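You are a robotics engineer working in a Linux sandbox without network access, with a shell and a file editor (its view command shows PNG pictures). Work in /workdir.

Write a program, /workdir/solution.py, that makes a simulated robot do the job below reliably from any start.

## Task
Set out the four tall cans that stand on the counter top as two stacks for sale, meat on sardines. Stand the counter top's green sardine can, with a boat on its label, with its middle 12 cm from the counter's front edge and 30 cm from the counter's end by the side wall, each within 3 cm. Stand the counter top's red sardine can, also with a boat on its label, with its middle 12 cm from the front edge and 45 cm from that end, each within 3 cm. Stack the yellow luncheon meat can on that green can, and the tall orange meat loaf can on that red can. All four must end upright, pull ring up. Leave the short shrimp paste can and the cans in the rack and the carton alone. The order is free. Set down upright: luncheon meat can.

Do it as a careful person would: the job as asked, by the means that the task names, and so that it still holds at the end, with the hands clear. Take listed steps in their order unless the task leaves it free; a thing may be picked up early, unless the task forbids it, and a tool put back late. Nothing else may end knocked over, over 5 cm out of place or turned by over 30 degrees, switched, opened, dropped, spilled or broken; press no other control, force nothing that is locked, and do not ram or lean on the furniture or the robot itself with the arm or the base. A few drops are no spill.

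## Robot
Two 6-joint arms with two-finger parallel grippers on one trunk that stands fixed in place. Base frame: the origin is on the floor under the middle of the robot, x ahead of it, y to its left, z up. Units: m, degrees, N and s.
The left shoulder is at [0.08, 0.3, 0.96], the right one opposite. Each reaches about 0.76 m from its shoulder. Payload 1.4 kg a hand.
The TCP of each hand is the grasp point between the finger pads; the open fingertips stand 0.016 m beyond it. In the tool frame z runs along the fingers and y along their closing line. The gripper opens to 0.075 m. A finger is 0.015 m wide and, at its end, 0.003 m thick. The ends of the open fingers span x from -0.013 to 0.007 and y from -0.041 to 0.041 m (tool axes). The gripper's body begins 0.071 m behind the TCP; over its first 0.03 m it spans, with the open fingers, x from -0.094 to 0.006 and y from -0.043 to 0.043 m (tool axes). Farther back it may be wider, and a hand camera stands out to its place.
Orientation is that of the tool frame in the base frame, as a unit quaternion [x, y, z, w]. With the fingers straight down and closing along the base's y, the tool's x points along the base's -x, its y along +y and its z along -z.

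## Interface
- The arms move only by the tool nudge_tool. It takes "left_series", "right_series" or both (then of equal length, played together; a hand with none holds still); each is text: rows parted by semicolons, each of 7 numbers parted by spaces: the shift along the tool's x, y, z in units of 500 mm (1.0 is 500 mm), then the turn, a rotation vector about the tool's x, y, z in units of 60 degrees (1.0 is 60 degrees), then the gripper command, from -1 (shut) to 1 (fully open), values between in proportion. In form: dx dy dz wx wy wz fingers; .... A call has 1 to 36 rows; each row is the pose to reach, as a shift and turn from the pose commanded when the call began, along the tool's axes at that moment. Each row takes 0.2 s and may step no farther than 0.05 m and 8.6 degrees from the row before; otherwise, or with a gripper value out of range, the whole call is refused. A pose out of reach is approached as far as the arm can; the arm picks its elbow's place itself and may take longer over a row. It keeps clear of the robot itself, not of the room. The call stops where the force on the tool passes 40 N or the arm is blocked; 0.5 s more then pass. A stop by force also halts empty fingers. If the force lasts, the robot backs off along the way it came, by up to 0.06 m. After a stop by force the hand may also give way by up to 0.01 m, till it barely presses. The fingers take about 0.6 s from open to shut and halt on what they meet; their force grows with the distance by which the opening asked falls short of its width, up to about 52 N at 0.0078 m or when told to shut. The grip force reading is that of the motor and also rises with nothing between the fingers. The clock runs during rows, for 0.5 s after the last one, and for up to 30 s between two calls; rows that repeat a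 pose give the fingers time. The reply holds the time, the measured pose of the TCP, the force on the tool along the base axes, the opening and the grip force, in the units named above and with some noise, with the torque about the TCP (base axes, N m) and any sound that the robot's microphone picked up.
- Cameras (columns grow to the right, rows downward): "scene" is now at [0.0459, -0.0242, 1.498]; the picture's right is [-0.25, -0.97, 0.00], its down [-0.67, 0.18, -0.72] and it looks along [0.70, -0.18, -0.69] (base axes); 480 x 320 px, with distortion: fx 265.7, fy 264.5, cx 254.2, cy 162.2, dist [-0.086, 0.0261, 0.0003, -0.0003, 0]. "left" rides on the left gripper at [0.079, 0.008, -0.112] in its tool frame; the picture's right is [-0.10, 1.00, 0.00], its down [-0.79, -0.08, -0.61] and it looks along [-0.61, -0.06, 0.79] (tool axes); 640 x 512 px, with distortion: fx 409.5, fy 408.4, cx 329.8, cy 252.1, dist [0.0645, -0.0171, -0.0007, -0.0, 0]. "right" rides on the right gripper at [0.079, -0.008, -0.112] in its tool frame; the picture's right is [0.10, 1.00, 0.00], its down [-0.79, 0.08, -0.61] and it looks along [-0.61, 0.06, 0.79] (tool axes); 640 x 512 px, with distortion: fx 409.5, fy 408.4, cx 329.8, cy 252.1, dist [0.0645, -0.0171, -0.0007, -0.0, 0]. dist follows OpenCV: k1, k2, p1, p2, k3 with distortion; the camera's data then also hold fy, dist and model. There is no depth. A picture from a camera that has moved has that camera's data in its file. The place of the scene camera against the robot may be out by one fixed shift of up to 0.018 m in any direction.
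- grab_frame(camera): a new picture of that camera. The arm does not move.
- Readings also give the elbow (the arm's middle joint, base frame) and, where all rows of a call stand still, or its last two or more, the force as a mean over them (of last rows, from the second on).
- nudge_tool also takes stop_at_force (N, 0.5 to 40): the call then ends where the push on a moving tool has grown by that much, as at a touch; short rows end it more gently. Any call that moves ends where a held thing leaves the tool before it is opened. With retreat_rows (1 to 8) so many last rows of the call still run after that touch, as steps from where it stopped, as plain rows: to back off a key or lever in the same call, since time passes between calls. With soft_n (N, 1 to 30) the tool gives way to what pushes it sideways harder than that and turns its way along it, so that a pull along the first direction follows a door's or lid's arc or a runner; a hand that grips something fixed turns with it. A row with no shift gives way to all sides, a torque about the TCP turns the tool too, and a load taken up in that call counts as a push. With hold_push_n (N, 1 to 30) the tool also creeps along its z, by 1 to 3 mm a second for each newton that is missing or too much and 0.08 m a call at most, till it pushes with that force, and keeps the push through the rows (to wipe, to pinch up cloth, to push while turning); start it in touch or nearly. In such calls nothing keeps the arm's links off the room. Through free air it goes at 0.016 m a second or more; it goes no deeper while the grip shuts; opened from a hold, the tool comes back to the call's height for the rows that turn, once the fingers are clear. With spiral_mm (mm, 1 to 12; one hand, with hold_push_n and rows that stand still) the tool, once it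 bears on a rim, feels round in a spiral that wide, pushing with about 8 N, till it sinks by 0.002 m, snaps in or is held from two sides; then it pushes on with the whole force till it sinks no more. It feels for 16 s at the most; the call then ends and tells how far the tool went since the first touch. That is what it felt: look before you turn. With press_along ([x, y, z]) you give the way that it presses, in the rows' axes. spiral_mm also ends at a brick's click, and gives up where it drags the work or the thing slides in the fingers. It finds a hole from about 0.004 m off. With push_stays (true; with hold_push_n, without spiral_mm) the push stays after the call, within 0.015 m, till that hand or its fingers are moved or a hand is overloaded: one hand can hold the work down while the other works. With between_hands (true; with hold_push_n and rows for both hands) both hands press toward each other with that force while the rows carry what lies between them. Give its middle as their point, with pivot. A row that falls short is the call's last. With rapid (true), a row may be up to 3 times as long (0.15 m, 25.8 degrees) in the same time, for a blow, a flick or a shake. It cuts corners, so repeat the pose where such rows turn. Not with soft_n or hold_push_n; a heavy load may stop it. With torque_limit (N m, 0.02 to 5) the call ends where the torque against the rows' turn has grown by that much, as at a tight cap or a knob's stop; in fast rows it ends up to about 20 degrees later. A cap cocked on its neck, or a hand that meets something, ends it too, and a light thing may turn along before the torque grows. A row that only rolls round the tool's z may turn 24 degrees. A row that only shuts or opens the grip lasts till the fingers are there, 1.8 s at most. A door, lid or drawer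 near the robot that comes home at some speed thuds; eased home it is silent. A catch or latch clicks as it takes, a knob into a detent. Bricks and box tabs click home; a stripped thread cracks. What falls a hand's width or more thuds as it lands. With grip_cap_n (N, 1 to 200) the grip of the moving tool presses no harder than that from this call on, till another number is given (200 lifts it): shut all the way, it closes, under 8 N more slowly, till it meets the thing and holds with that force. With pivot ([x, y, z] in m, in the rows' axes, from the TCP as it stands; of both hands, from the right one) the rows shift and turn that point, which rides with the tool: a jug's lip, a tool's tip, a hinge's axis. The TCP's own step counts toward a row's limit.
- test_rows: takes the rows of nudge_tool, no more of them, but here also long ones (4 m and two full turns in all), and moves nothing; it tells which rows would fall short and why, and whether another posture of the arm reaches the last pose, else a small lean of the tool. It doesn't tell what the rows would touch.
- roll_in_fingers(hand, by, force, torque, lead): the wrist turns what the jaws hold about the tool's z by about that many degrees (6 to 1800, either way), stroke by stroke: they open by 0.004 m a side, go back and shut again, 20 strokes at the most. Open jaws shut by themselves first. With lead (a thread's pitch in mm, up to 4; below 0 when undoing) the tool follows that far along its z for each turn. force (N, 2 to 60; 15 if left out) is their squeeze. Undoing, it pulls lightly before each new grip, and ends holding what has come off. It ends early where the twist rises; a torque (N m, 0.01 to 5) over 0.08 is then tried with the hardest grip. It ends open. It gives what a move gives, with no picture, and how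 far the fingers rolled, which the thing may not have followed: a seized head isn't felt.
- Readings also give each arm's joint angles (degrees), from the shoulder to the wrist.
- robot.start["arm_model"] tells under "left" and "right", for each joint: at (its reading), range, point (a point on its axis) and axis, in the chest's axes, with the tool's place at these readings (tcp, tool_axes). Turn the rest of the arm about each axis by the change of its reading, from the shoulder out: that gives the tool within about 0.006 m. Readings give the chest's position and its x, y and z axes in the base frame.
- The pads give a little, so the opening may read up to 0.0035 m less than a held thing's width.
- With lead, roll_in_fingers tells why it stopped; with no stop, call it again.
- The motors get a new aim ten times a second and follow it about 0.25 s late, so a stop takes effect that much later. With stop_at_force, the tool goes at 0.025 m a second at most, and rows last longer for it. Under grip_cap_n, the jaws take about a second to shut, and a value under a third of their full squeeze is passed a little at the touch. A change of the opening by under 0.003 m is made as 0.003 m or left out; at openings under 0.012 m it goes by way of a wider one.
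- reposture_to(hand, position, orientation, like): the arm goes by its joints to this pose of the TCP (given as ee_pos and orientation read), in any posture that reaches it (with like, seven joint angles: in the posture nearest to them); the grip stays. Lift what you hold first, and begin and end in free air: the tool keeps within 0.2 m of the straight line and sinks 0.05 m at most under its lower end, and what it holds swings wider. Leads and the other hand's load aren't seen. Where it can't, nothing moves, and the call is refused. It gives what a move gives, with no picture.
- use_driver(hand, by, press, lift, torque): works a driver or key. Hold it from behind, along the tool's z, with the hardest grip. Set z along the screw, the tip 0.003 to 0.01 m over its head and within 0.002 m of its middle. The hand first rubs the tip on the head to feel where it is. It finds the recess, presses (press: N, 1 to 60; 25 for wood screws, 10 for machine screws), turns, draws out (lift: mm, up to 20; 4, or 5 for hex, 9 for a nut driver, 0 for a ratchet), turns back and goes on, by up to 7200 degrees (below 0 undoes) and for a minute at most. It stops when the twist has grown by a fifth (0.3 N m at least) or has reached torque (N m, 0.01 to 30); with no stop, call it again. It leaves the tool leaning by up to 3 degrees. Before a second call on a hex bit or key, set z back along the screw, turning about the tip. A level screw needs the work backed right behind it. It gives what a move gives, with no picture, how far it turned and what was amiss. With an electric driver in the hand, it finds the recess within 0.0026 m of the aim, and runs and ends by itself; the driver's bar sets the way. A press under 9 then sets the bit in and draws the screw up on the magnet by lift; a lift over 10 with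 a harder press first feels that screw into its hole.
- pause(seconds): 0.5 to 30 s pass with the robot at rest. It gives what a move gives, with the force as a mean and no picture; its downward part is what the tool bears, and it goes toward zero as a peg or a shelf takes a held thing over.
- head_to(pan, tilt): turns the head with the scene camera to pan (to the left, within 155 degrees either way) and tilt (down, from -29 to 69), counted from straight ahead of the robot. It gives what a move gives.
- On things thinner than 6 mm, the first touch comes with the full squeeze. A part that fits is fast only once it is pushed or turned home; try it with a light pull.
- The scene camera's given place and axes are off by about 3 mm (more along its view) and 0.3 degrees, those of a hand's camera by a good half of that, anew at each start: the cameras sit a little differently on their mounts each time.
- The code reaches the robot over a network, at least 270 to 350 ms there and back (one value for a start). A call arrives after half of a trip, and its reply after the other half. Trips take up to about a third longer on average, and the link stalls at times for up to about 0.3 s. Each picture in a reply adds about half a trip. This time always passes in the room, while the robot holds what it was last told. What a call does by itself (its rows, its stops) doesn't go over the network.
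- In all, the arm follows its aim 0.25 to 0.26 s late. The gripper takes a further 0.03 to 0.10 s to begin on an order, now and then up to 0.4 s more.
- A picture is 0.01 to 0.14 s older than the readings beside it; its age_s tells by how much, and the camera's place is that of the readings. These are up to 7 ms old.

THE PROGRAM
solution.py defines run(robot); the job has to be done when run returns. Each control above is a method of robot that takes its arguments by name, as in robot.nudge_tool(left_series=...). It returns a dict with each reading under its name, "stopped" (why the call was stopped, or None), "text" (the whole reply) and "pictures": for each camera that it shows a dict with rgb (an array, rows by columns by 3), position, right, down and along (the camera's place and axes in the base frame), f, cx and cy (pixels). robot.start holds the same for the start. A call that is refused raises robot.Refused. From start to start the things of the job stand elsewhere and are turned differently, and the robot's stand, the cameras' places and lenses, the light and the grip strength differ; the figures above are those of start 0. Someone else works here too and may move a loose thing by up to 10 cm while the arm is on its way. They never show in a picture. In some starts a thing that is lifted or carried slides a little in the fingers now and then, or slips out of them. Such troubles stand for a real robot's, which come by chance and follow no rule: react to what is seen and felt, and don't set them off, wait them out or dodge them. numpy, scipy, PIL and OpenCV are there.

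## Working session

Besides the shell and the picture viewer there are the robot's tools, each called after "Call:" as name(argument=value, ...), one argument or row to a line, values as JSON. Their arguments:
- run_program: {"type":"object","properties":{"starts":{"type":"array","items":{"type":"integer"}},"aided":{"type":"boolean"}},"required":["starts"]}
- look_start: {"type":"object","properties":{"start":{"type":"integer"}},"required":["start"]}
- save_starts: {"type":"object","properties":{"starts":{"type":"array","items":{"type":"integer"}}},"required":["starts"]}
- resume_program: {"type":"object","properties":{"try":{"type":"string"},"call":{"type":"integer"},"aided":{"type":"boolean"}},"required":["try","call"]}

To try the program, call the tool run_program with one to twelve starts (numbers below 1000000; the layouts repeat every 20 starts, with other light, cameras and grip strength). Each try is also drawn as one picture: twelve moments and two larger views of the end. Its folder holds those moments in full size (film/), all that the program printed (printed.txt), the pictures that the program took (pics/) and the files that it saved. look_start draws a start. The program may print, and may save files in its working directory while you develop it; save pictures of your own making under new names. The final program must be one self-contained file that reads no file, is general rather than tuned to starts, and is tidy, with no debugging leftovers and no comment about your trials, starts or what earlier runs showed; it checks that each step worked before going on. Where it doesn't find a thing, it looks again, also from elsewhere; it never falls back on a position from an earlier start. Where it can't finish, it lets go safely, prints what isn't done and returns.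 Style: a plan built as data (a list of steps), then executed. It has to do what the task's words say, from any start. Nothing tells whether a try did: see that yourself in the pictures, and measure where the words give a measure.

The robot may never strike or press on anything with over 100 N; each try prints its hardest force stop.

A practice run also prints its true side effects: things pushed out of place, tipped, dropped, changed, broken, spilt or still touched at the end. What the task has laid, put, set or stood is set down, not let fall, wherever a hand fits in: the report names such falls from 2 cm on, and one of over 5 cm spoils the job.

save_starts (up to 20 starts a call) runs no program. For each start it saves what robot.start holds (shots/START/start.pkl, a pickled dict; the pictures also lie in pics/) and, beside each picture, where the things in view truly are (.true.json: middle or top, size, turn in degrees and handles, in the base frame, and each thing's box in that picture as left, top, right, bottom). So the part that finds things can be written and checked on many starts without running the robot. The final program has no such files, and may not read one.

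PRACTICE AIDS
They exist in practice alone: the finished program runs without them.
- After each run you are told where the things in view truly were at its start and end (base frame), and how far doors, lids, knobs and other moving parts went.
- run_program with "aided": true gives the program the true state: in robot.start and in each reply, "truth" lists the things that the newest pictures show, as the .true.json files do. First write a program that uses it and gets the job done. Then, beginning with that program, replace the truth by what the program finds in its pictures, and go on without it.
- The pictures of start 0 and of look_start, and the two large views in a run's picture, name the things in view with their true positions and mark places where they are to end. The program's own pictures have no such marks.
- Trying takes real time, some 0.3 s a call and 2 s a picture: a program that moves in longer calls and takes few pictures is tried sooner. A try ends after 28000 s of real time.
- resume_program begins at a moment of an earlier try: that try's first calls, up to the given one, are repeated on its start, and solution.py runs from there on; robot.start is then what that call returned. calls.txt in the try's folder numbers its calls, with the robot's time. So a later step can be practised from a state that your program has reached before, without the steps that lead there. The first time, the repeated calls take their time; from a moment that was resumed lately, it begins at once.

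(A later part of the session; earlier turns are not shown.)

View /workdir/my/z.png

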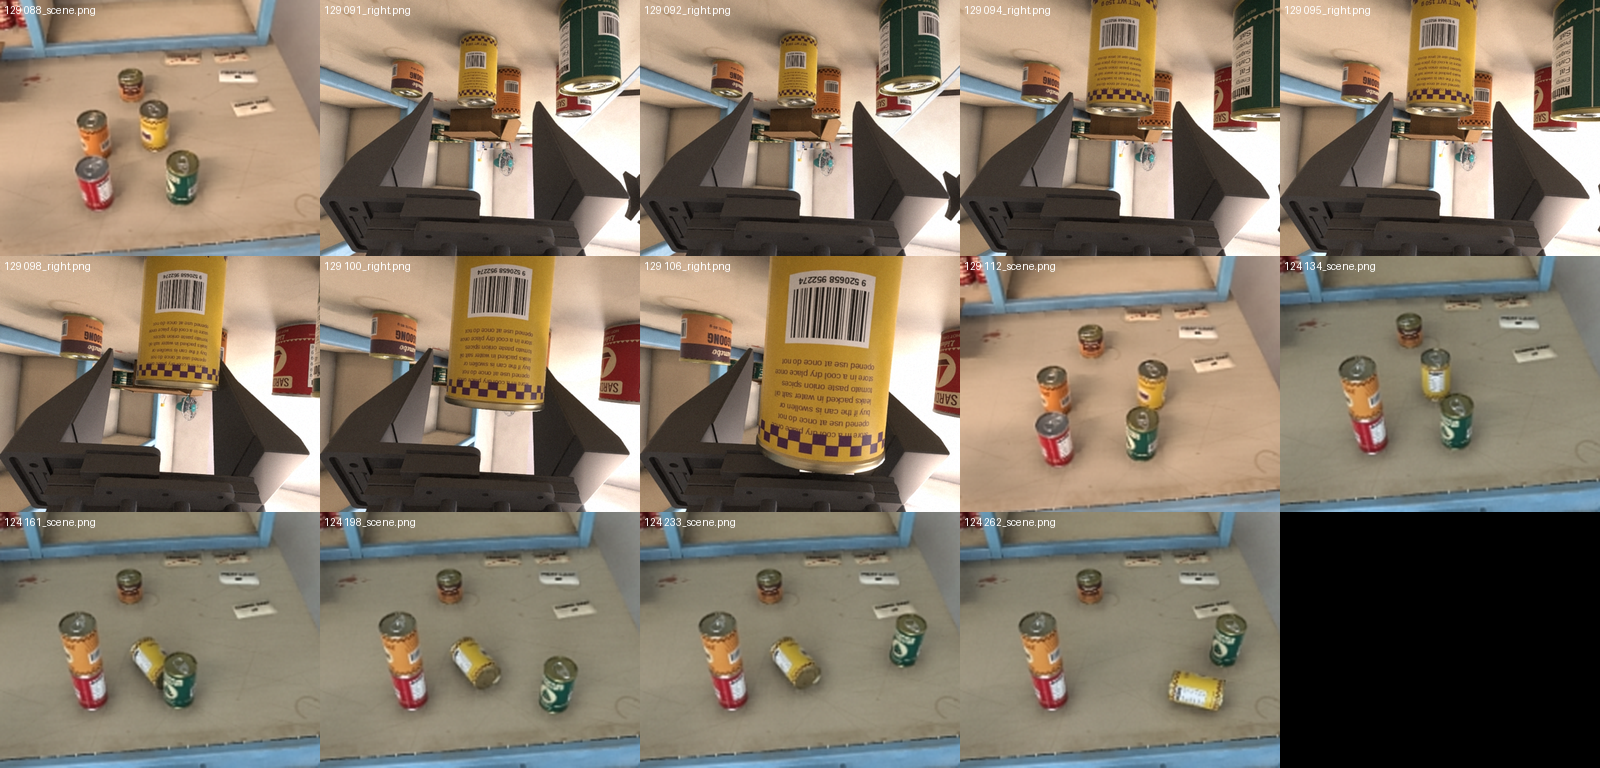

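```bash
cd /workdir && ls && wc -l src/* && cat src/a_head.py src/b_vision.py
```

```text
my
old
pics
runs
shots
solution.py
src
start0
  166 src/a_head.py
  415 src/b_vision.py
  249 src/c_arm.py
  225 src/d_plan.py
  469 src/e_job.py
 1524 total
"""Set out four tall cans on the counter top as two stacks, meat on sardines.

PLAN lists the steps.  The scene camera finds the counter's corner and the cans,
and finds them anew after every move, which tells what steps hold.  The planner
picks the next move: a step, or setting aside a can that is in the way, or
standing up one that lies.  A hand takes each can with its fingers slanting down,
steered by its own camera; the other hand's camera watches from the side while a
can is stacked.  Units are metres, degrees and newtons unless noted.
"""
from dataclasses import dataclass
from functools import cache, cached_property

import cv2
import numpy as np
from scipy.spatial.distance import cdist
from scipy.spatial.transform import Rotation

UP = np.array([0.0, 0.0, 1.0])
COUNTER_Z = 0.92
EDGE_TRIM = 0.014       # the blue trim stands out this far before the beige top
RADIUS = 0.027          # of every can, at its rims
LABEL_RADIUS = 0.0263
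LABEL_END = 0.040
RIM_RADIUS = 0.0265
RIM_END = 0.0437
HEIGHT = 0.0875         # of the tall cans
SHORT_HEIGHT = 0.054    # of the shrimp paste can
# The sides and the crossbar of a pull ring, from the middle of the lid.
RING_EDGES = 0.001 * np.array([[[3, 7.5, 0], [16, 5, 0]], [[3, -7.5, 0], [16, -5, 0]], [[1, -5, 0], [1, 5, 0]]])
WEIGHT = 1.9
OPENING = 0.075
CARTON = (0.285, 0.65, 1.035)   # its flaps begin this far from the front edge and the end, and reach this high

NAMES = {"green": "green sardine can", "red": "red sardine can",
         "yellow": "luncheon meat can", "orange": "meat loaf can"}
# Hue and its spread in degrees, least saturation.
HUES = {"red": (-3, 15, 0.45), "yellow": (44, 11, 0.48), "orange": (24, 9, 0.50), "blue": (205, 35, 0.15)}
GLARE_HUE = 6           # overexposed, warm colours come out this much yellower
BLEACHING = ("yellow", "orange")    # and these two look alike in the end

CAMERA_AXIS = np.array([-0.61, 0.0, 0.79])     # where a hand's camera looks, in the tool frame
CLOSING_AXIS = np.array([0.0, 1.0, 0.0])
# Corners of a finger in the tool frame, y counted outward from its pad.
FINGER = np.array([[0.006, 0, 0.016], [0.006, 0.003, 0.016], [-0.010, 0, 0.012], [-0.010, 0.003, 0.012],
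                   [0.006, 0.023, -0.039], [0.006, 0.025, -0.06], [0.006, 0, -0.06],
                   [-0.05, 0, -0.04], [-0.05, 0, -0.06], [-0.05, 0.025, -0.06]])
# Balls (x, y, z, radius) that cover a finger, counted likewise, and the rest of the hand.
FINGER_BALLS = np.array([[-0.002, -0.002, 0.009, 0.008], [-0.005, 0.001, -0.012, 0.012], [-0.006, 0.012, -0.036, 0.013],
                         [-0.006, 0.013, -0.054, 0.013], [-0.04, 0.010, -0.05, 0.016], [-0.07, 0.008, -0.06, 0.02]])
BODY_BALLS = np.array([[-0.012, -0.026, -0.08, 0.021], [-0.012, 0.026, -0.08, 0.021], [-0.07, -0.026, -0.08, 0.026],
                       [-0.07, 0.026, -0.08, 0.026], [-0.044, 0, -0.12, 0.04], [-0.044, 0, -0.16, 0.04],
                       [0.012, 0, -0.12, 0.015], [0.045, 0, -0.12, 0.017], [0.087, 0, -0.122, 0.026]])


def unit(v):
    return v / np.maximum(np.linalg.norm(v, axis=-1, keepdims=True), 1e-9)


def heading(degrees):
    """Level unit vector(s) at that angle from the base's x."""
    a = np.radians(degrees)
    return np.stack([np.cos(a), np.sin(a), np.zeros_like(a)], axis=-1)


def ramp(x, low, high):
    return np.clip((x - low) / (high - low), 0.0, 1.0)


def lattice(*ranges):
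    """All combinations of the ranges' values, one to a row."""
    return np.stack(np.meshgrid(*ranges, indexing="ij"), axis=-1).reshape(-1, len(ranges))


@dataclass(eq=False)
class Can:
    """The axis points to the pull ring, if that end is known."""
    centre: np.ndarray
    axis: np.ndarray
    height: float = HEIGHT
    ring_known: bool = True

    @property
    def upright(self):
        return abs(self.axis[2]) > 0.9

    @property
    def top(self):
        return self.centre + self.axis * self.height / 2

    @property
    def foot(self):
        return self.centre - self.axis * self.height / 2

    @property
    def lowest(self):
        return self.centre[2] - abs(self.axis[2]) * self.height / 2 - RADIUS * np.linalg.norm(self.axis[:2])

    @property
    def extent(self):
        """How far it stands out from its middle, seen from above."""
        return RADIUS if self.upright else np.hypot(RADIUS, self.height / 2)

    @cached_property
    def above(self):
        """The place of a can that is stacked on this one."""
        return standing(self.centre, level=1)

    def distance(self, points):
        """Distance of the points from the can's surface, below 0 inside it."""
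        offset = points - self.centre
        along = offset @ self.axis
        radial = np.linalg.norm(offset - along[..., None] * self.axis, axis=-1) - RADIUS
        axial = np.abs(along) - self.height / 2
        return (np.hypot(np.maximum(radial, 0), np.maximum(axial, 0))
                + np.minimum(np.maximum(radial, axial), 0))


def standing(xy, level=0, height=HEIGHT):
    return Can(np.array([xy[0], xy[1], COUNTER_Z + level * HEIGHT + height / 2]), UP, height)


def lying(xy, axis):
    return Can(np.array([xy[0], xy[1], COUNTER_Z + RADIUS]), unit(axis * [1, 1, 0]))


def resting(can, most_level=1):
    """The nearest way for a can to stand or lie still."""
    if abs(can.axis[2]) > 0.7:
        return standing(can.centre, level=most_level * (can.centre[2] > COUNTER_Z + HEIGHT))
    return lying(can.centre, can.axis)


def apart(a, b):
    return np.linalg.norm(a.centre - b.centre)


@dataclass(eq=False)
class Counter:
    """The counter top, measured from its front corner by the side wall."""
    corner: np.ndarray
    inward: np.ndarray
    lengthwise: np.ndarray

    def point(self, from_front, from_end):
        return (self.corner + np.multiply.outer(from_front, self.inward)
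                + np.multiply.outer(from_end, self.lengthwise))

    @cache
    def place(self, from_front, from_end):
        return standing(self.point(from_front, from_end))

    def carton(self):
        """The corners of a box around the carton and the rack behind it."""
        front, end, height = lattice([CARTON[0], 0.65], [CARTON[1], 1.05], [0, CARTON[2] - COUNTER_Z]).T
        return self.point(front, end) + np.outer(height, UP)

    def measure(self, points):
        return (points - self.corner) @ self.inward, (points - self.corner) @ self.lengthwise

    def distance(self, points):
        """Distance of the points from the counter and the carton on it."""
        (front, end), height = self.measure(points), points[..., 2]
        above = height - COUNTER_Z
        return np.minimum(np.where(front < 0, np.hypot(front, np.maximum(above, 0)), above),
                          np.max([CARTON[0] - front, CARTON[1] - end, height - CARTON[2]], axis=0))


# ---------------------------------------------------------------- seeing

class View:
    """One picture with its camera model, white-balanced by balance()."""

    def __init__(self, picture):
        self.picture = picture
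        self.position = np.array(picture["position"], float)
        self.axes = np.array([picture[k] for k in ("right", "down", "along")], float)
        self.rgb = np.asarray(picture["rgb"], np.float32) / 255
        self.smooth = self.hsv = self.bleached = None

    def balance(self, seen, true):
        """Take out the colour cast, given how a known colour came out; returns how it comes out now."""
        gain, glare = np.asarray(true) / np.maximum(seen, 1e-3), ramp(self.rgb[..., 0], 0.87, 1.0)
        gain = (gain / gain.mean()).astype(np.float32)
        self.rgb = self.rgb * gain
        self.smooth = cv2.GaussianBlur(self.rgb, (0, 0), 0.6)
        self.hsv = cv2.cvtColor(self.smooth, cv2.COLOR_RGB2HSV)
        self.hsv[..., 0] -= GLARE_HUE * glare
        self.bleached = ramp(glare, 0.5, 0.85) * ramp(self.smooth[..., 2] / (self.smooth[..., 1] + 0.01), 0.78, 0.68)
        return seen * gain

    def project(self, points):
        local = (points - self.position) @ self.axes.T
        depth = np.maximum(local[..., 2], 1e-3)
        x, y = np.clip(local[..., 0] / depth, -1.8, 1.8), np.clip(local[..., 1] / depth, -1.8, 1.8)
        k1, k2, p1, p2, k3 = self.picture.get("dist", np.zeros(5))
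        r2 = x * x + y * y
        bend = 1 + r2 * (k1 + r2 * (k2 + r2 * k3))
        u = x * bend + 2 * p1 * x * y + p2 * (r2 + 2 * x * x)
        v = y * bend + 2 * p2 * x * y + p1 * (r2 + 2 * y * y)
        return np.stack([self.picture["f"] * u + self.picture["cx"],
                         self.picture.get("fy", self.picture["f"]) * v + self.picture["cy"]], axis=-1)

    @staticmethod
    def read(image, pixels):
        """The image's values at those pixels; 0 outside it."""
        count = pixels.size // 2
        sheet = np.resize(pixels.astype(np.float32), (count // 1024 + 1, 1024, 2))
        values = cv2.remap(np.asarray(image, np.float32), sheet, None, cv2.INTER_LINEAR)
        return values.reshape(-1, *image.shape[2:])[:count].reshape(pixels.shape[:-1] + image.shape[2:])

    def paint(self, image, points, value=1, border=3):
        """Fill the outline of these points in the image."""
        hull = cv2.convexHull(np.round(self.project(points)).astype(np.int32))
        cv2.fillConvexPoly(image, hull, value)
        cv2.polylines(image, [hull], True, value, 2 * border + 1)

    def paint_can(self, image, can, value=1, border=2):
        rims = np.c_[RADIUS * heading(np.arange(0, 720, 15))[:, :2], np.repeat([-RIM_END, RIM_END], 24)]
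        self.paint(image, self.on_can(can.centre, can.axis, rims), value, border)

    def visible(self, points, pixels):
        return self.read(np.ones(self.rgb.shape[:2], np.float32), pixels) > 0.99

    def like(self, name):
        """How well each pixel has that colour, from 0 to 1."""
        if name == "green":
            r, g, b = np.moveaxis(self.smooth, -1, 0)
            return (ramp((g - r) / (g + r + 0.05), 0.0, 0.09) * ramp((g - b) / (g + b + 0.05), -0.025, 0.01)
                    * ramp(r, 0.65, 0.5))
        hue, spread, least_saturation = HUES[name]
        off = np.abs((self.hsv[..., 0] - hue + 180) % 360 - 180) / spread
        return (ramp(off, 1.15, 0.7) * ramp(self.hsv[..., 1], least_saturation - 0.07, least_saturation + 0.09)
                * ramp(self.hsv[..., 2], 0.03, 0.07))

    def label(self, name, expected=None):
        """How well each pixel fits that can's label; where the can is expected, a bleached pixel fits too."""
        colour = self.like(name)
        if expected and name in BLEACHING:
            covered = np.zeros_like(colour)
            self.paint_can(covered, expected)
            colour = np.maximum(colour, self.bleached * covered)
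        return colour

    def on_can(self, centres, axes, local):
        """Points of cans, given as (toward the camera, sideways, along the axis)."""
        axes = np.broadcast_to(axes, centres.shape)
        side = unit(np.cross(axes, self.position - centres))
        frames = np.stack([np.cross(side, axes), side, axes], axis=-2)
        return centres[..., None, :] + local @ frames

    def mean_on_can(self, image, centres, axes, local):
        """Mean of the image over such points; hidden points count as 0 once they are many."""
        points = self.on_can(centres, axes, local)
        pixels = self.project(points)
        seen = self.visible(points, pixels)
        return (self.read(image, pixels) * seen).sum(-1) / np.maximum(seen.sum(-1), 0.6 * len(local))


def wall_points(across, heights):
    """Points on the half of a can's wall that faces the camera."""
    s, h = lattice(across, heights).T
    return np.stack([LABEL_RADIUS * np.sqrt(1 - s * s), LABEL_RADIUS * s, h], axis=-1)


def climb(score, start, steps, halvings):
    """Best parameters near start, by a pattern search with shrinking steps."""
    best, steps = np.array(start, float), np.array(steps, float)
    moves = lattice(*[[0, -1, 1] if s else [0] for s in steps])
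    for _ in range(8 * halvings):
        values = score(best + moves * steps)
        pick = np.argmax(values)
        best = best + moves[pick] * steps
        if pick == 0:
            steps, halvings = steps / 2, halvings - 1
            if halvings == 0:
                break
    return best, values[pick]


class SceneView(View):
    """A picture of the scene camera.  How the counter top's beige comes out has to be given if an arm may cover it."""
    BEIGE = np.array([0.61, 0.535, 0.445])

    def __init__(self, picture, beige=None):
        super().__init__(picture)
        patch = self.project(lattice(np.linspace(0.42, 0.72, 20), np.linspace(-0.2, 0.3, 30), [COUNTER_Z]))
        self.beige = np.median(self.read(self.rgb, patch), axis=0) if beige is None else beige
        top = self.balance(self.beige, self.BEIGE)
        ratio = np.log(np.maximum(self.rgb, 0.02) / top)
        brightness = ratio.mean(-1)
        tint = np.linalg.norm(ratio - brightness[..., None], axis=-1)
        self.bare = ramp(tint, 0.20, 0.08) * ramp(brightness, -0.55, -0.30) * ramp(brightness, 0.38, 0.25)
        self.white = ramp(brightness, 0.10, 0.28)

    def find_counter(self):
        """The front edge is where beige meets the blue trim; the end is where the beige stops."""
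        blue = self.like("blue")
        ys = np.linspace(-0.22, 0.30, 60)

        def front_match(lines):
            edge = np.stack(np.broadcast_arrays(lines[:, :1] + lines[:, 1:] * ys, ys, COUNTER_Z), axis=-1)
            total = 0
            for gap in (0.003, 0.007, 0.012):
                inner, outer = self.project(edge + [gap, 0, 0]), self.project(edge - [gap, 0, 0])
                total = total + (self.read(blue, outer) - self.read(blue, inner)).mean(-1) / 3
            return total + self.read(self.bare, self.project(edge + [0.05, 0, 0])).mean(-1)

        lines = lattice(np.arange(0.2, 0.55, 0.004), np.arange(-0.2, 0.21, 0.02))
        (x0, slope), front_quality = climb(front_match, lines[np.argmax(front_match(lines))], (0.002, 0.01), 4)
        inward, lengthwise = unit(np.array([1, -slope, 0])), unit(np.array([slope, 1, 0]))
        front = Counter(np.array([x0, 0, COUNTER_Z]), inward, lengthwise)

        ends = np.arange(-0.60, -0.15, 0.001)
        strip = front.point(*lattice(np.linspace(0.02, 0.45, 50), ends).T).reshape(50, len(ends), 3)
        pixels = self.project(strip)
        shade, bare = np.log(self.read(self.rgb, pixels) + 0.03), self.read(self.bare, pixels)
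        step = np.linalg.norm(np.roll(shade, -4, 1) - np.roll(shade, 4, 1), axis=-1)
        end_match = (np.tanh(step / 0.2) * np.roll(bare, -14, 1) * np.roll(self.visible(strip, pixels), 6, 1)).mean(0)
        end_match[:15] = end_match[-15:] = 0
        peak = np.argmax(end_match)
        near = slice(max(peak - 8, 0), peak + 9)
        end = np.average(ends[near], weights=np.maximum(end_match[near] - 0.7 * end_match[peak], 0) + 1e-9)
< truncated lines 338-350 >
        wall = wall_points(np.linspace(-0.85, 0.85, 7), np.linspace(label[0] + 0.003, label[1] - 0.003, 7))
        lid = np.vstack([far * 0.021, far * 0.010, near * 0.016]) + clear
        rim = np.vstack([far * 0.024 + half, wall_points([-0.87, 0.87], heights), near * 0.026 - 0.9 * half])
        around = np.vstack([far * 0.033 + clear, far * 0.037 + clear, near * 0.034 - clear,
                            lattice([0.0], [-0.032, 0.032], heights)])

        def mean(image, local):
            return self.mean_on_can(image, centres, axes, local)

        coloured = mean(colour, wall)
        printed = mean(np.maximum(colour, self.white), wall)
        shape = 0.5 * (mean(self.bare, around) - mean(self.bare, rim))
        stray = 0.7 * (mean(colour, around) + mean(colour, lid)) + 0.3 * np.abs(facing) * (mean(self.bare, lid) - 0.4)
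        return (printed + shape) * ramp(coloured, 0.03, 0.2) - stray

    def search(self, colour, counter, height=HEIGHT, label=(-0.040, 0.040)):
        """The best matches of a can that stands on the counter, stands on a can, or lies."""
        def placed(p, z, lies):
            return np.c_[p[:, :2], np.full(len(p), z)], heading(p[:, 2]) if lies else UP

        def best(trials, z, lies):
            def match(p):
                return self.can_match(colour, *placed(p, z, lies), height, label)
            found, quality = climb(match, trials[np.argmax(match(trials))], (0.003, 0.003, 7 * lies), 4)
            centres, axes = placed(found[None], z, lies)
            return Can(centres[0], axes[0] if lies else UP, height), quality

        amount = cv2.GaussianBlur(colour, (0, 0), 4) * cv2.GaussianBlur(self.bare, (0, 0), 12)
        spots = counter.point(*lattice(np.arange(0, 0.53, 0.008), np.arange(0, 0.80, 0.008)).T)

        def seeds(z, count, turns):
            order = np.argsort(-self.read(amount, self.project(spots * [1, 1, 0] + z * UP)))[:count]
            return np.vstack([np.c_[spots[order, :2], np.full(count, turn)] for turn in turns])

        low, high, flat = COUNTER_Z + height / 2, COUNTER_Z + HEIGHT + height / 2, COUNTER_Z + RADIUS
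        return [best(seeds(low, 900, [0]), low, False), best(seeds(high, 900, [0]), high, False),
                best(seeds(flat, 1200, range(0, 180, 20)), flat, True)]


@dataclass
class Part:
    """The part of a can that a camera sees: a span of the label along its axis, and which ends."""
    span: tuple
    ends: tuple


WHOLE, FOOT = Part((-0.0375, 0.0375), (-1, 1)), Part((-0.039, -0.005), (-1,))


class HandView(View):
    """A picture of a hand's camera.  Places in it are in the frame of that hand's readings."""
    BODY_GREY = np.array([1.0, 0.945, 0.92])

    def __init__(self, picture, tcp, tool, opening):
        super().__init__(picture)
        self.tcp, self.tool, self.half_opening = tcp, tool, opening / 2
        self.fingers, self.body = np.zeros((2,) + self.rgb.shape[:2], np.float32)
        for side in (-1, 1):
            self.paint(self.fingers, tcp + (FINGER + [0, self.half_opening, 0]) * [1, side, 1] @ tool.T)
        self.paint(self.body, tcp + lattice([0.007, -0.02], [-0.07, 0.07], [-0.062, -0.09]) @ tool.T)
        plate = lattice([0.006], np.linspace(-0.02, 0.02, 30), np.linspace(-0.080, -0.072, 8))
        self.balance(np.median(self.read(self.rgb, self.project(tcp + plate @ tool.T)), axis=0), self.BODY_GREY)
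        self.coarse_edges, self.fine_edges = self.edge_tensor(1.8), self.edge_tensor(0.9)

    def hide(self, can):
        """Leave out what that can covers."""
        self.paint_can(self.body, can)

    def visible(self, points, pixels):
        between_fingers = np.abs((points - self.tcp) @ self.tool[:, 1]) < self.half_opening + 0.002
        return (super().visible(points, pixels) & (self.read(self.body, pixels) < 0.5)
                & (between_fingers | (self.read(self.fingers, pixels) < 0.5)))

    def edge_tensor(self, blur):
        """Products of the colour gradients (uu, uv, vv), relative to the brightness around."""
        smooth = cv2.GaussianBlur(self.rgb, (0, 0), blur)
        level = (cv2.GaussianBlur(self.rgb, (0, 0), 9).mean(-1, keepdims=True) + 0.15) / np.hypot(blur, 1)
        dv, du = np.gradient(smooth, axis=(0, 1)) / level
        return np.stack([(du * du).sum(-1), (du * dv).sum(-1), (dv * dv).sum(-1)], axis=-1)

    def label_maps(self, name, expected=None):
        """The label's colour, and the same with the print on it filled in."""
        colour = self.label(name, expected)
        patches = cv2.morphologyEx((colour > 0.5).astype(np.uint8), cv2.MORPH_OPEN, np.ones((2, 2), np.uint8))
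        filled = np.zeros_like(colour)
        for contour in cv2.findContours(patches, cv2.RETR_EXTERNAL, cv2.CHAIN_APPROX_SIMPLE)[0]:
            cv2.fillConvexPoly(filled, cv2.convexHull(contour), 1)
        return colour, cv2.GaussianBlur(0.3 * colour + 0.7 * filled, (0, 0), 1)

    def label_match(self, maps, centres, axes, part=WHOLE):
        """High where the colour fills that part of a can's label and ends at its border."""
        colour, filled = maps
        across, heights = np.linspace(-0.87, 0.87, 6), np.linspace(*part.span, 7)
        beside = lattice([0.003], RADIUS * np.array([-1.35, -1.1, 1.1, 1.35]), heights)
        beyond = wall_points(across, np.outer(part.ends, [0.043, 0.047, 0.056]).ravel())
        return (self.mean_on_can(filled, centres, axes, wall_points(across, heights))
                - 0.6 * self.mean_on_can(filled, centres, axes, beside)
                - 0.6 * self.mean_on_can(colour, centres, axes, beyond))

    def edge_strength(self, tensor, curves):
        """How clearly an edge runs along the curves at each of their points, and which points are in view."""
        pixels = self.project(curves)
        tu, tv = np.moveaxis(unit(np.gradient(pixels, axis=-2)), -1, 0)
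        uu, uv, vv = np.moveaxis(self.read(tensor, pixels), -1, 0)
        crossing = np.sqrt(np.maximum(tv * tv * uu - 2 * tu * tv * uv + tu * tu * vv, 0))
        running = np.sqrt(np.maximum(tu * tu * uu + 2 * tu * tv * uv + tv * tv * vv, 0))
        return (crossing - running) / (crossing + running + 0.2), self.visible(curves, pixels)

    def edge_match(self, tensor, centres, axes, part):
        """Mean edge strength along a can's two sides, its label's ends and its rims."""
        count = 14
        sight = self.position - centres
        height = (sight * axes).sum(-1)[:, None]
        grazing = np.arccos(np.clip(LABEL_RADIUS / np.linalg.norm(np.cross(axes, sight), axis=-1), 0, 1))[:, None]
        arc, ones = np.radians(np.linspace(-62, 62, count)), np.ones((len(centres), count))
        curves = [(side * grazing, LABEL_RADIUS, np.linspace(*part.span, count)) for side in (-1, 1)]
        for end in part.ends:
            curves.append((arc, LABEL_RADIUS, end * LABEL_END))
            curves.append((arc + np.pi * (part == WHOLE) * (end * height > HEIGHT / 2), RIM_RADIUS, end * RIM_END))
        local = np.stack([np.stack([r * np.cos(a) * ones, r * np.sin(a) * ones, h * ones], axis=-1)
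                          for a, r, h in curves], axis=1)
        points = self.on_can(centres, axes, local.reshape(len(centres), -1, 3)).reshape(local.shape)
        strength, seen = self.edge_strength(tensor, points)
        strength = np.where(seen, strength, 0.2).mean(-1)
        return 0.54 * strength[:, :2].mean(-1) + 0.46 * strength[:, 2:].mean(-1)

    def fit(self, name, expected, shifts, swings, doubts, part=WHOLE):
        """Best pose of a can that may be off by three shifts (depth first) and two swings, each within its doubt."""
        maps, doubts, middle = self.label_maps(name, expected), np.array(doubts), np.mean(part.span)
        distance = np.linalg.norm(expected.centre - self.position)
        pixel = distance / self.picture["f"]

        def poses(p):
            axes = Rotation.from_rotvec(p[:, 3:] @ swings, degrees=True).apply(expected.axis)
            return expected.centre + p[:, :3] @ shifts + middle * (expected.axis - axes), axes, part

        def surprise(p):
            return 0.008 * ((p / doubts) ** 2).sum(-1)

        def by_colour(p):
            return self.label_match(maps, *poses(p)) - surprise(p)

        def by_edges(tensor):
            return lambda p: self.edge_match(tensor, *poses(p)) + 0.3 * self.label_match(maps, *poses(p)) - surprise(p)

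        def grid(spans, steps):
            return lattice(*[step * np.arange(-round(span / step), round(span / step) + 1)
                             for span, step in zip(spans, steps)])

        trials = grid(3 * doubts * [0, 1, 1, 0.7, 0], (1, 0.003, 0.003, 7, 1))
        around = grid(np.minimum(2.5 * doubts, (0.04, 0.006, 0.008, 4, 0)),
                      (0.025 * distance, 2 * pixel, 2 * pixel, 2, 1))
        trials = np.vstack([around, around + trials[np.argmax(by_colour(trials))]])
        values = by_edges(self.coarse_edges)(trials)
        steps = np.array([0.008 * distance, pixel, pixel, 0.8, 2])
        results = []
        for _ in range(4):
            start = trials[np.argmax(values)]
            values[(np.abs(trials - start)[:, :3] < (0.03 * distance, 0.003, 0.002)).all(-1)] = -1
            start, _ = climb(by_edges(self.coarse_edges), start, steps, 1)
            results.append(climb(by_edges(self.fine_edges), start, steps / 2, 3))
        best = poses(max(results, key=lambda result: result[1])[0][None])
        label, edges = self.label_match(maps, *best)[0], self.edge_match(self.fine_edges, *best)[0]
        return Can(best[0][0], best[1][0]) if label > 0.12 and edges + 0.3 * label > 0.33 else None

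    def shows(self, name, can):
        """Whether that can is still about there."""
        centres = can.centre + lattice(*[[-0.004, 0, 0.004]] * 3)
        return self.label_match(self.label_maps(name, can), centres, can.axis).max() > 0.3

    def strayed(self, name, expected, spots):
        """That can, if it shows standing at one of these spots and clearly less well where it is expected."""
        maps = self.label_maps(name)
        there = expected.centre + lattice(*[np.linspace(-0.021, 0.021, 7)] * 2, [0])
        match = self.label_match(maps, spots, UP)
        if match.max() > max(0.55, self.label_match(maps, there, expected.axis).max() + 0.2):
            return standing(spots[np.argmax(match)])
        return None

    def locate(self, name, expected, doubt, part=WHOLE, swing=3):
        """The can of that colour, if it is where it is expected or a few times that doubt away."""
        along = unit(expected.centre + np.mean(part.span) * expected.axis - self.position)
        side = unit(np.cross(expected.axis, along))
        return self.fit(name, expected, np.array([along, side, np.cross(along, side)]), np.array([along, side]),
                        (0.7 * doubt, doubt, doubt, swing, 0.8 * swing), part)

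    def locate_held(self, name, expected, slide):
        """The can between the shut fingers, where it mostly slides (by about that much) and swings in their plane."""
        closing = self.tool[:, 1]
        centre = expected.centre - closing * ((expected.centre - self.tcp) @ closing)
        axis = unit(expected.axis - closing * (expected.axis @ closing))
        along = unit(np.cross(closing, np.cross(centre - self.position, closing)))
        return self.fit(name, Can(centre, axis), np.array([along, closing, np.cross(along, closing)]),
                        np.array([closing, along]), (0.005, 0.0015, slide, 9, 2))

    def locate_rim(self, expected):
        """A standing can of which little more than the top rim is in the picture; good only sideways."""
        along = unit((expected.top - self.position) * [1, 1, 0])
        shifts = np.array([along, np.cross(UP, along), UP])
        half = np.array([heading(np.linspace(75, 130, 16)) * RADIUS + RIM_END * UP,
                         heading(np.linspace(0, 70, 16)) * LABEL_RADIUS + LABEL_END * UP,
                         heading(79) * LABEL_RADIUS + np.outer(np.linspace(0.018, LABEL_END, 16), UP)])
        outline = np.vstack([half, half * [1, -1, 1]])

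        def match(p):
            points = self.on_can(expected.centre + p @ shifts, UP, outline.reshape(-1, 3))
            strength, seen = (values.reshape(len(p), 2, -1) for values in
                              self.edge_strength(self.fine_edges, points.reshape(len(p), *outline.shape)))
            return (((strength * seen).sum(-1) / (seen.sum(-1) + 6)).mean(-1)
                    - 0.008 * ((p / [0.002, 0.005, 0.0015]) ** 2).sum(-1))

        trials = lattice(np.linspace(-0.004, 0.004, 9), np.linspace(-0.012, 0.012, 61), np.linspace(-0.003, 0.003, 7))
        best, quality = climb(match, trials[np.argmax(match(trials))], (0.0005, 0.0002, 0.0005), 2)
        return Can(expected.centre + best @ shifts, UP) if quality > 0.11 else None

    def ring_match(self, can, end):
        """How clearly the straight edges of a pull ring show on that end of the can; None if it is hidden."""
        edges = np.linspace(RING_EDGES[:, 0], RING_EDGES[:, 1], 10, axis=1)
        turns = Rotation.from_rotvec(np.outer(np.arange(0, 360, 4), UP), degrees=True).as_matrix()
        middles = lattice(*[np.linspace(-0.003, 0.003, 7)] * 2, [LABEL_END])
        local = (edges.reshape(-1, 3) @ turns)[:, None] + middles[:, None]
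        points = self.on_can(can.centre, end, local.reshape(-1, 3)).reshape(-1, *edges.shape)
        strength, seen = self.edge_strength(self.fine_edges, points)
        return strength.mean(-1).min(-1).max() if seen.mean() > 0.9 else None

    def search(self, name, counter):
        """The can anywhere on the counter, standing or lying, or None.

        The carton has a like colour and is left out.  As the hand's tilt is not well known, nor is a can's height.
        """
        self.paint(self.body, counter.carton(), border=30)
        maps = self.label_maps(name)
        amount = cv2.GaussianBlur(maps[1] * (1 - self.body), (0, 0), 8)
        spots = counter.point(*lattice(np.arange(0, 0.53, 0.008), np.arange(0, 0.80, 0.008)).T)
        spots = np.vstack([spots + error * UP for error in np.linspace(-0.04, 0.04, 9)])
        guesses = []
        for axis, z in [(UP, HEIGHT / 2), (UP, 1.5 * HEIGHT)] + [(heading(a), RADIUS) for a in range(0, 180, 20)]:
            centres = spots[np.argsort(-self.read(amount, self.project(spots + z * UP)))[:3000]] + z * UP
            match = self.label_match(maps, centres, axis)
            guesses.append((match.max() + 0.08 * axis[2], Can(centres[np.argmax(match)], axis)))
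        match, guess = max(guesses, key=lambda guess: guess[0])
        seen = self.locate(name, guess, 0.025, swing=5) if match > 0.5 else None
        if seen is None:
            return None
        label = self.on_can(seen.centre, seen.axis, wall_points(np.linspace(-1, 1, 7), np.linspace(-0.05, 0.05, 9)))
        return seen if self.visible(label, self.project(label)).mean() > 0.85 else None
```

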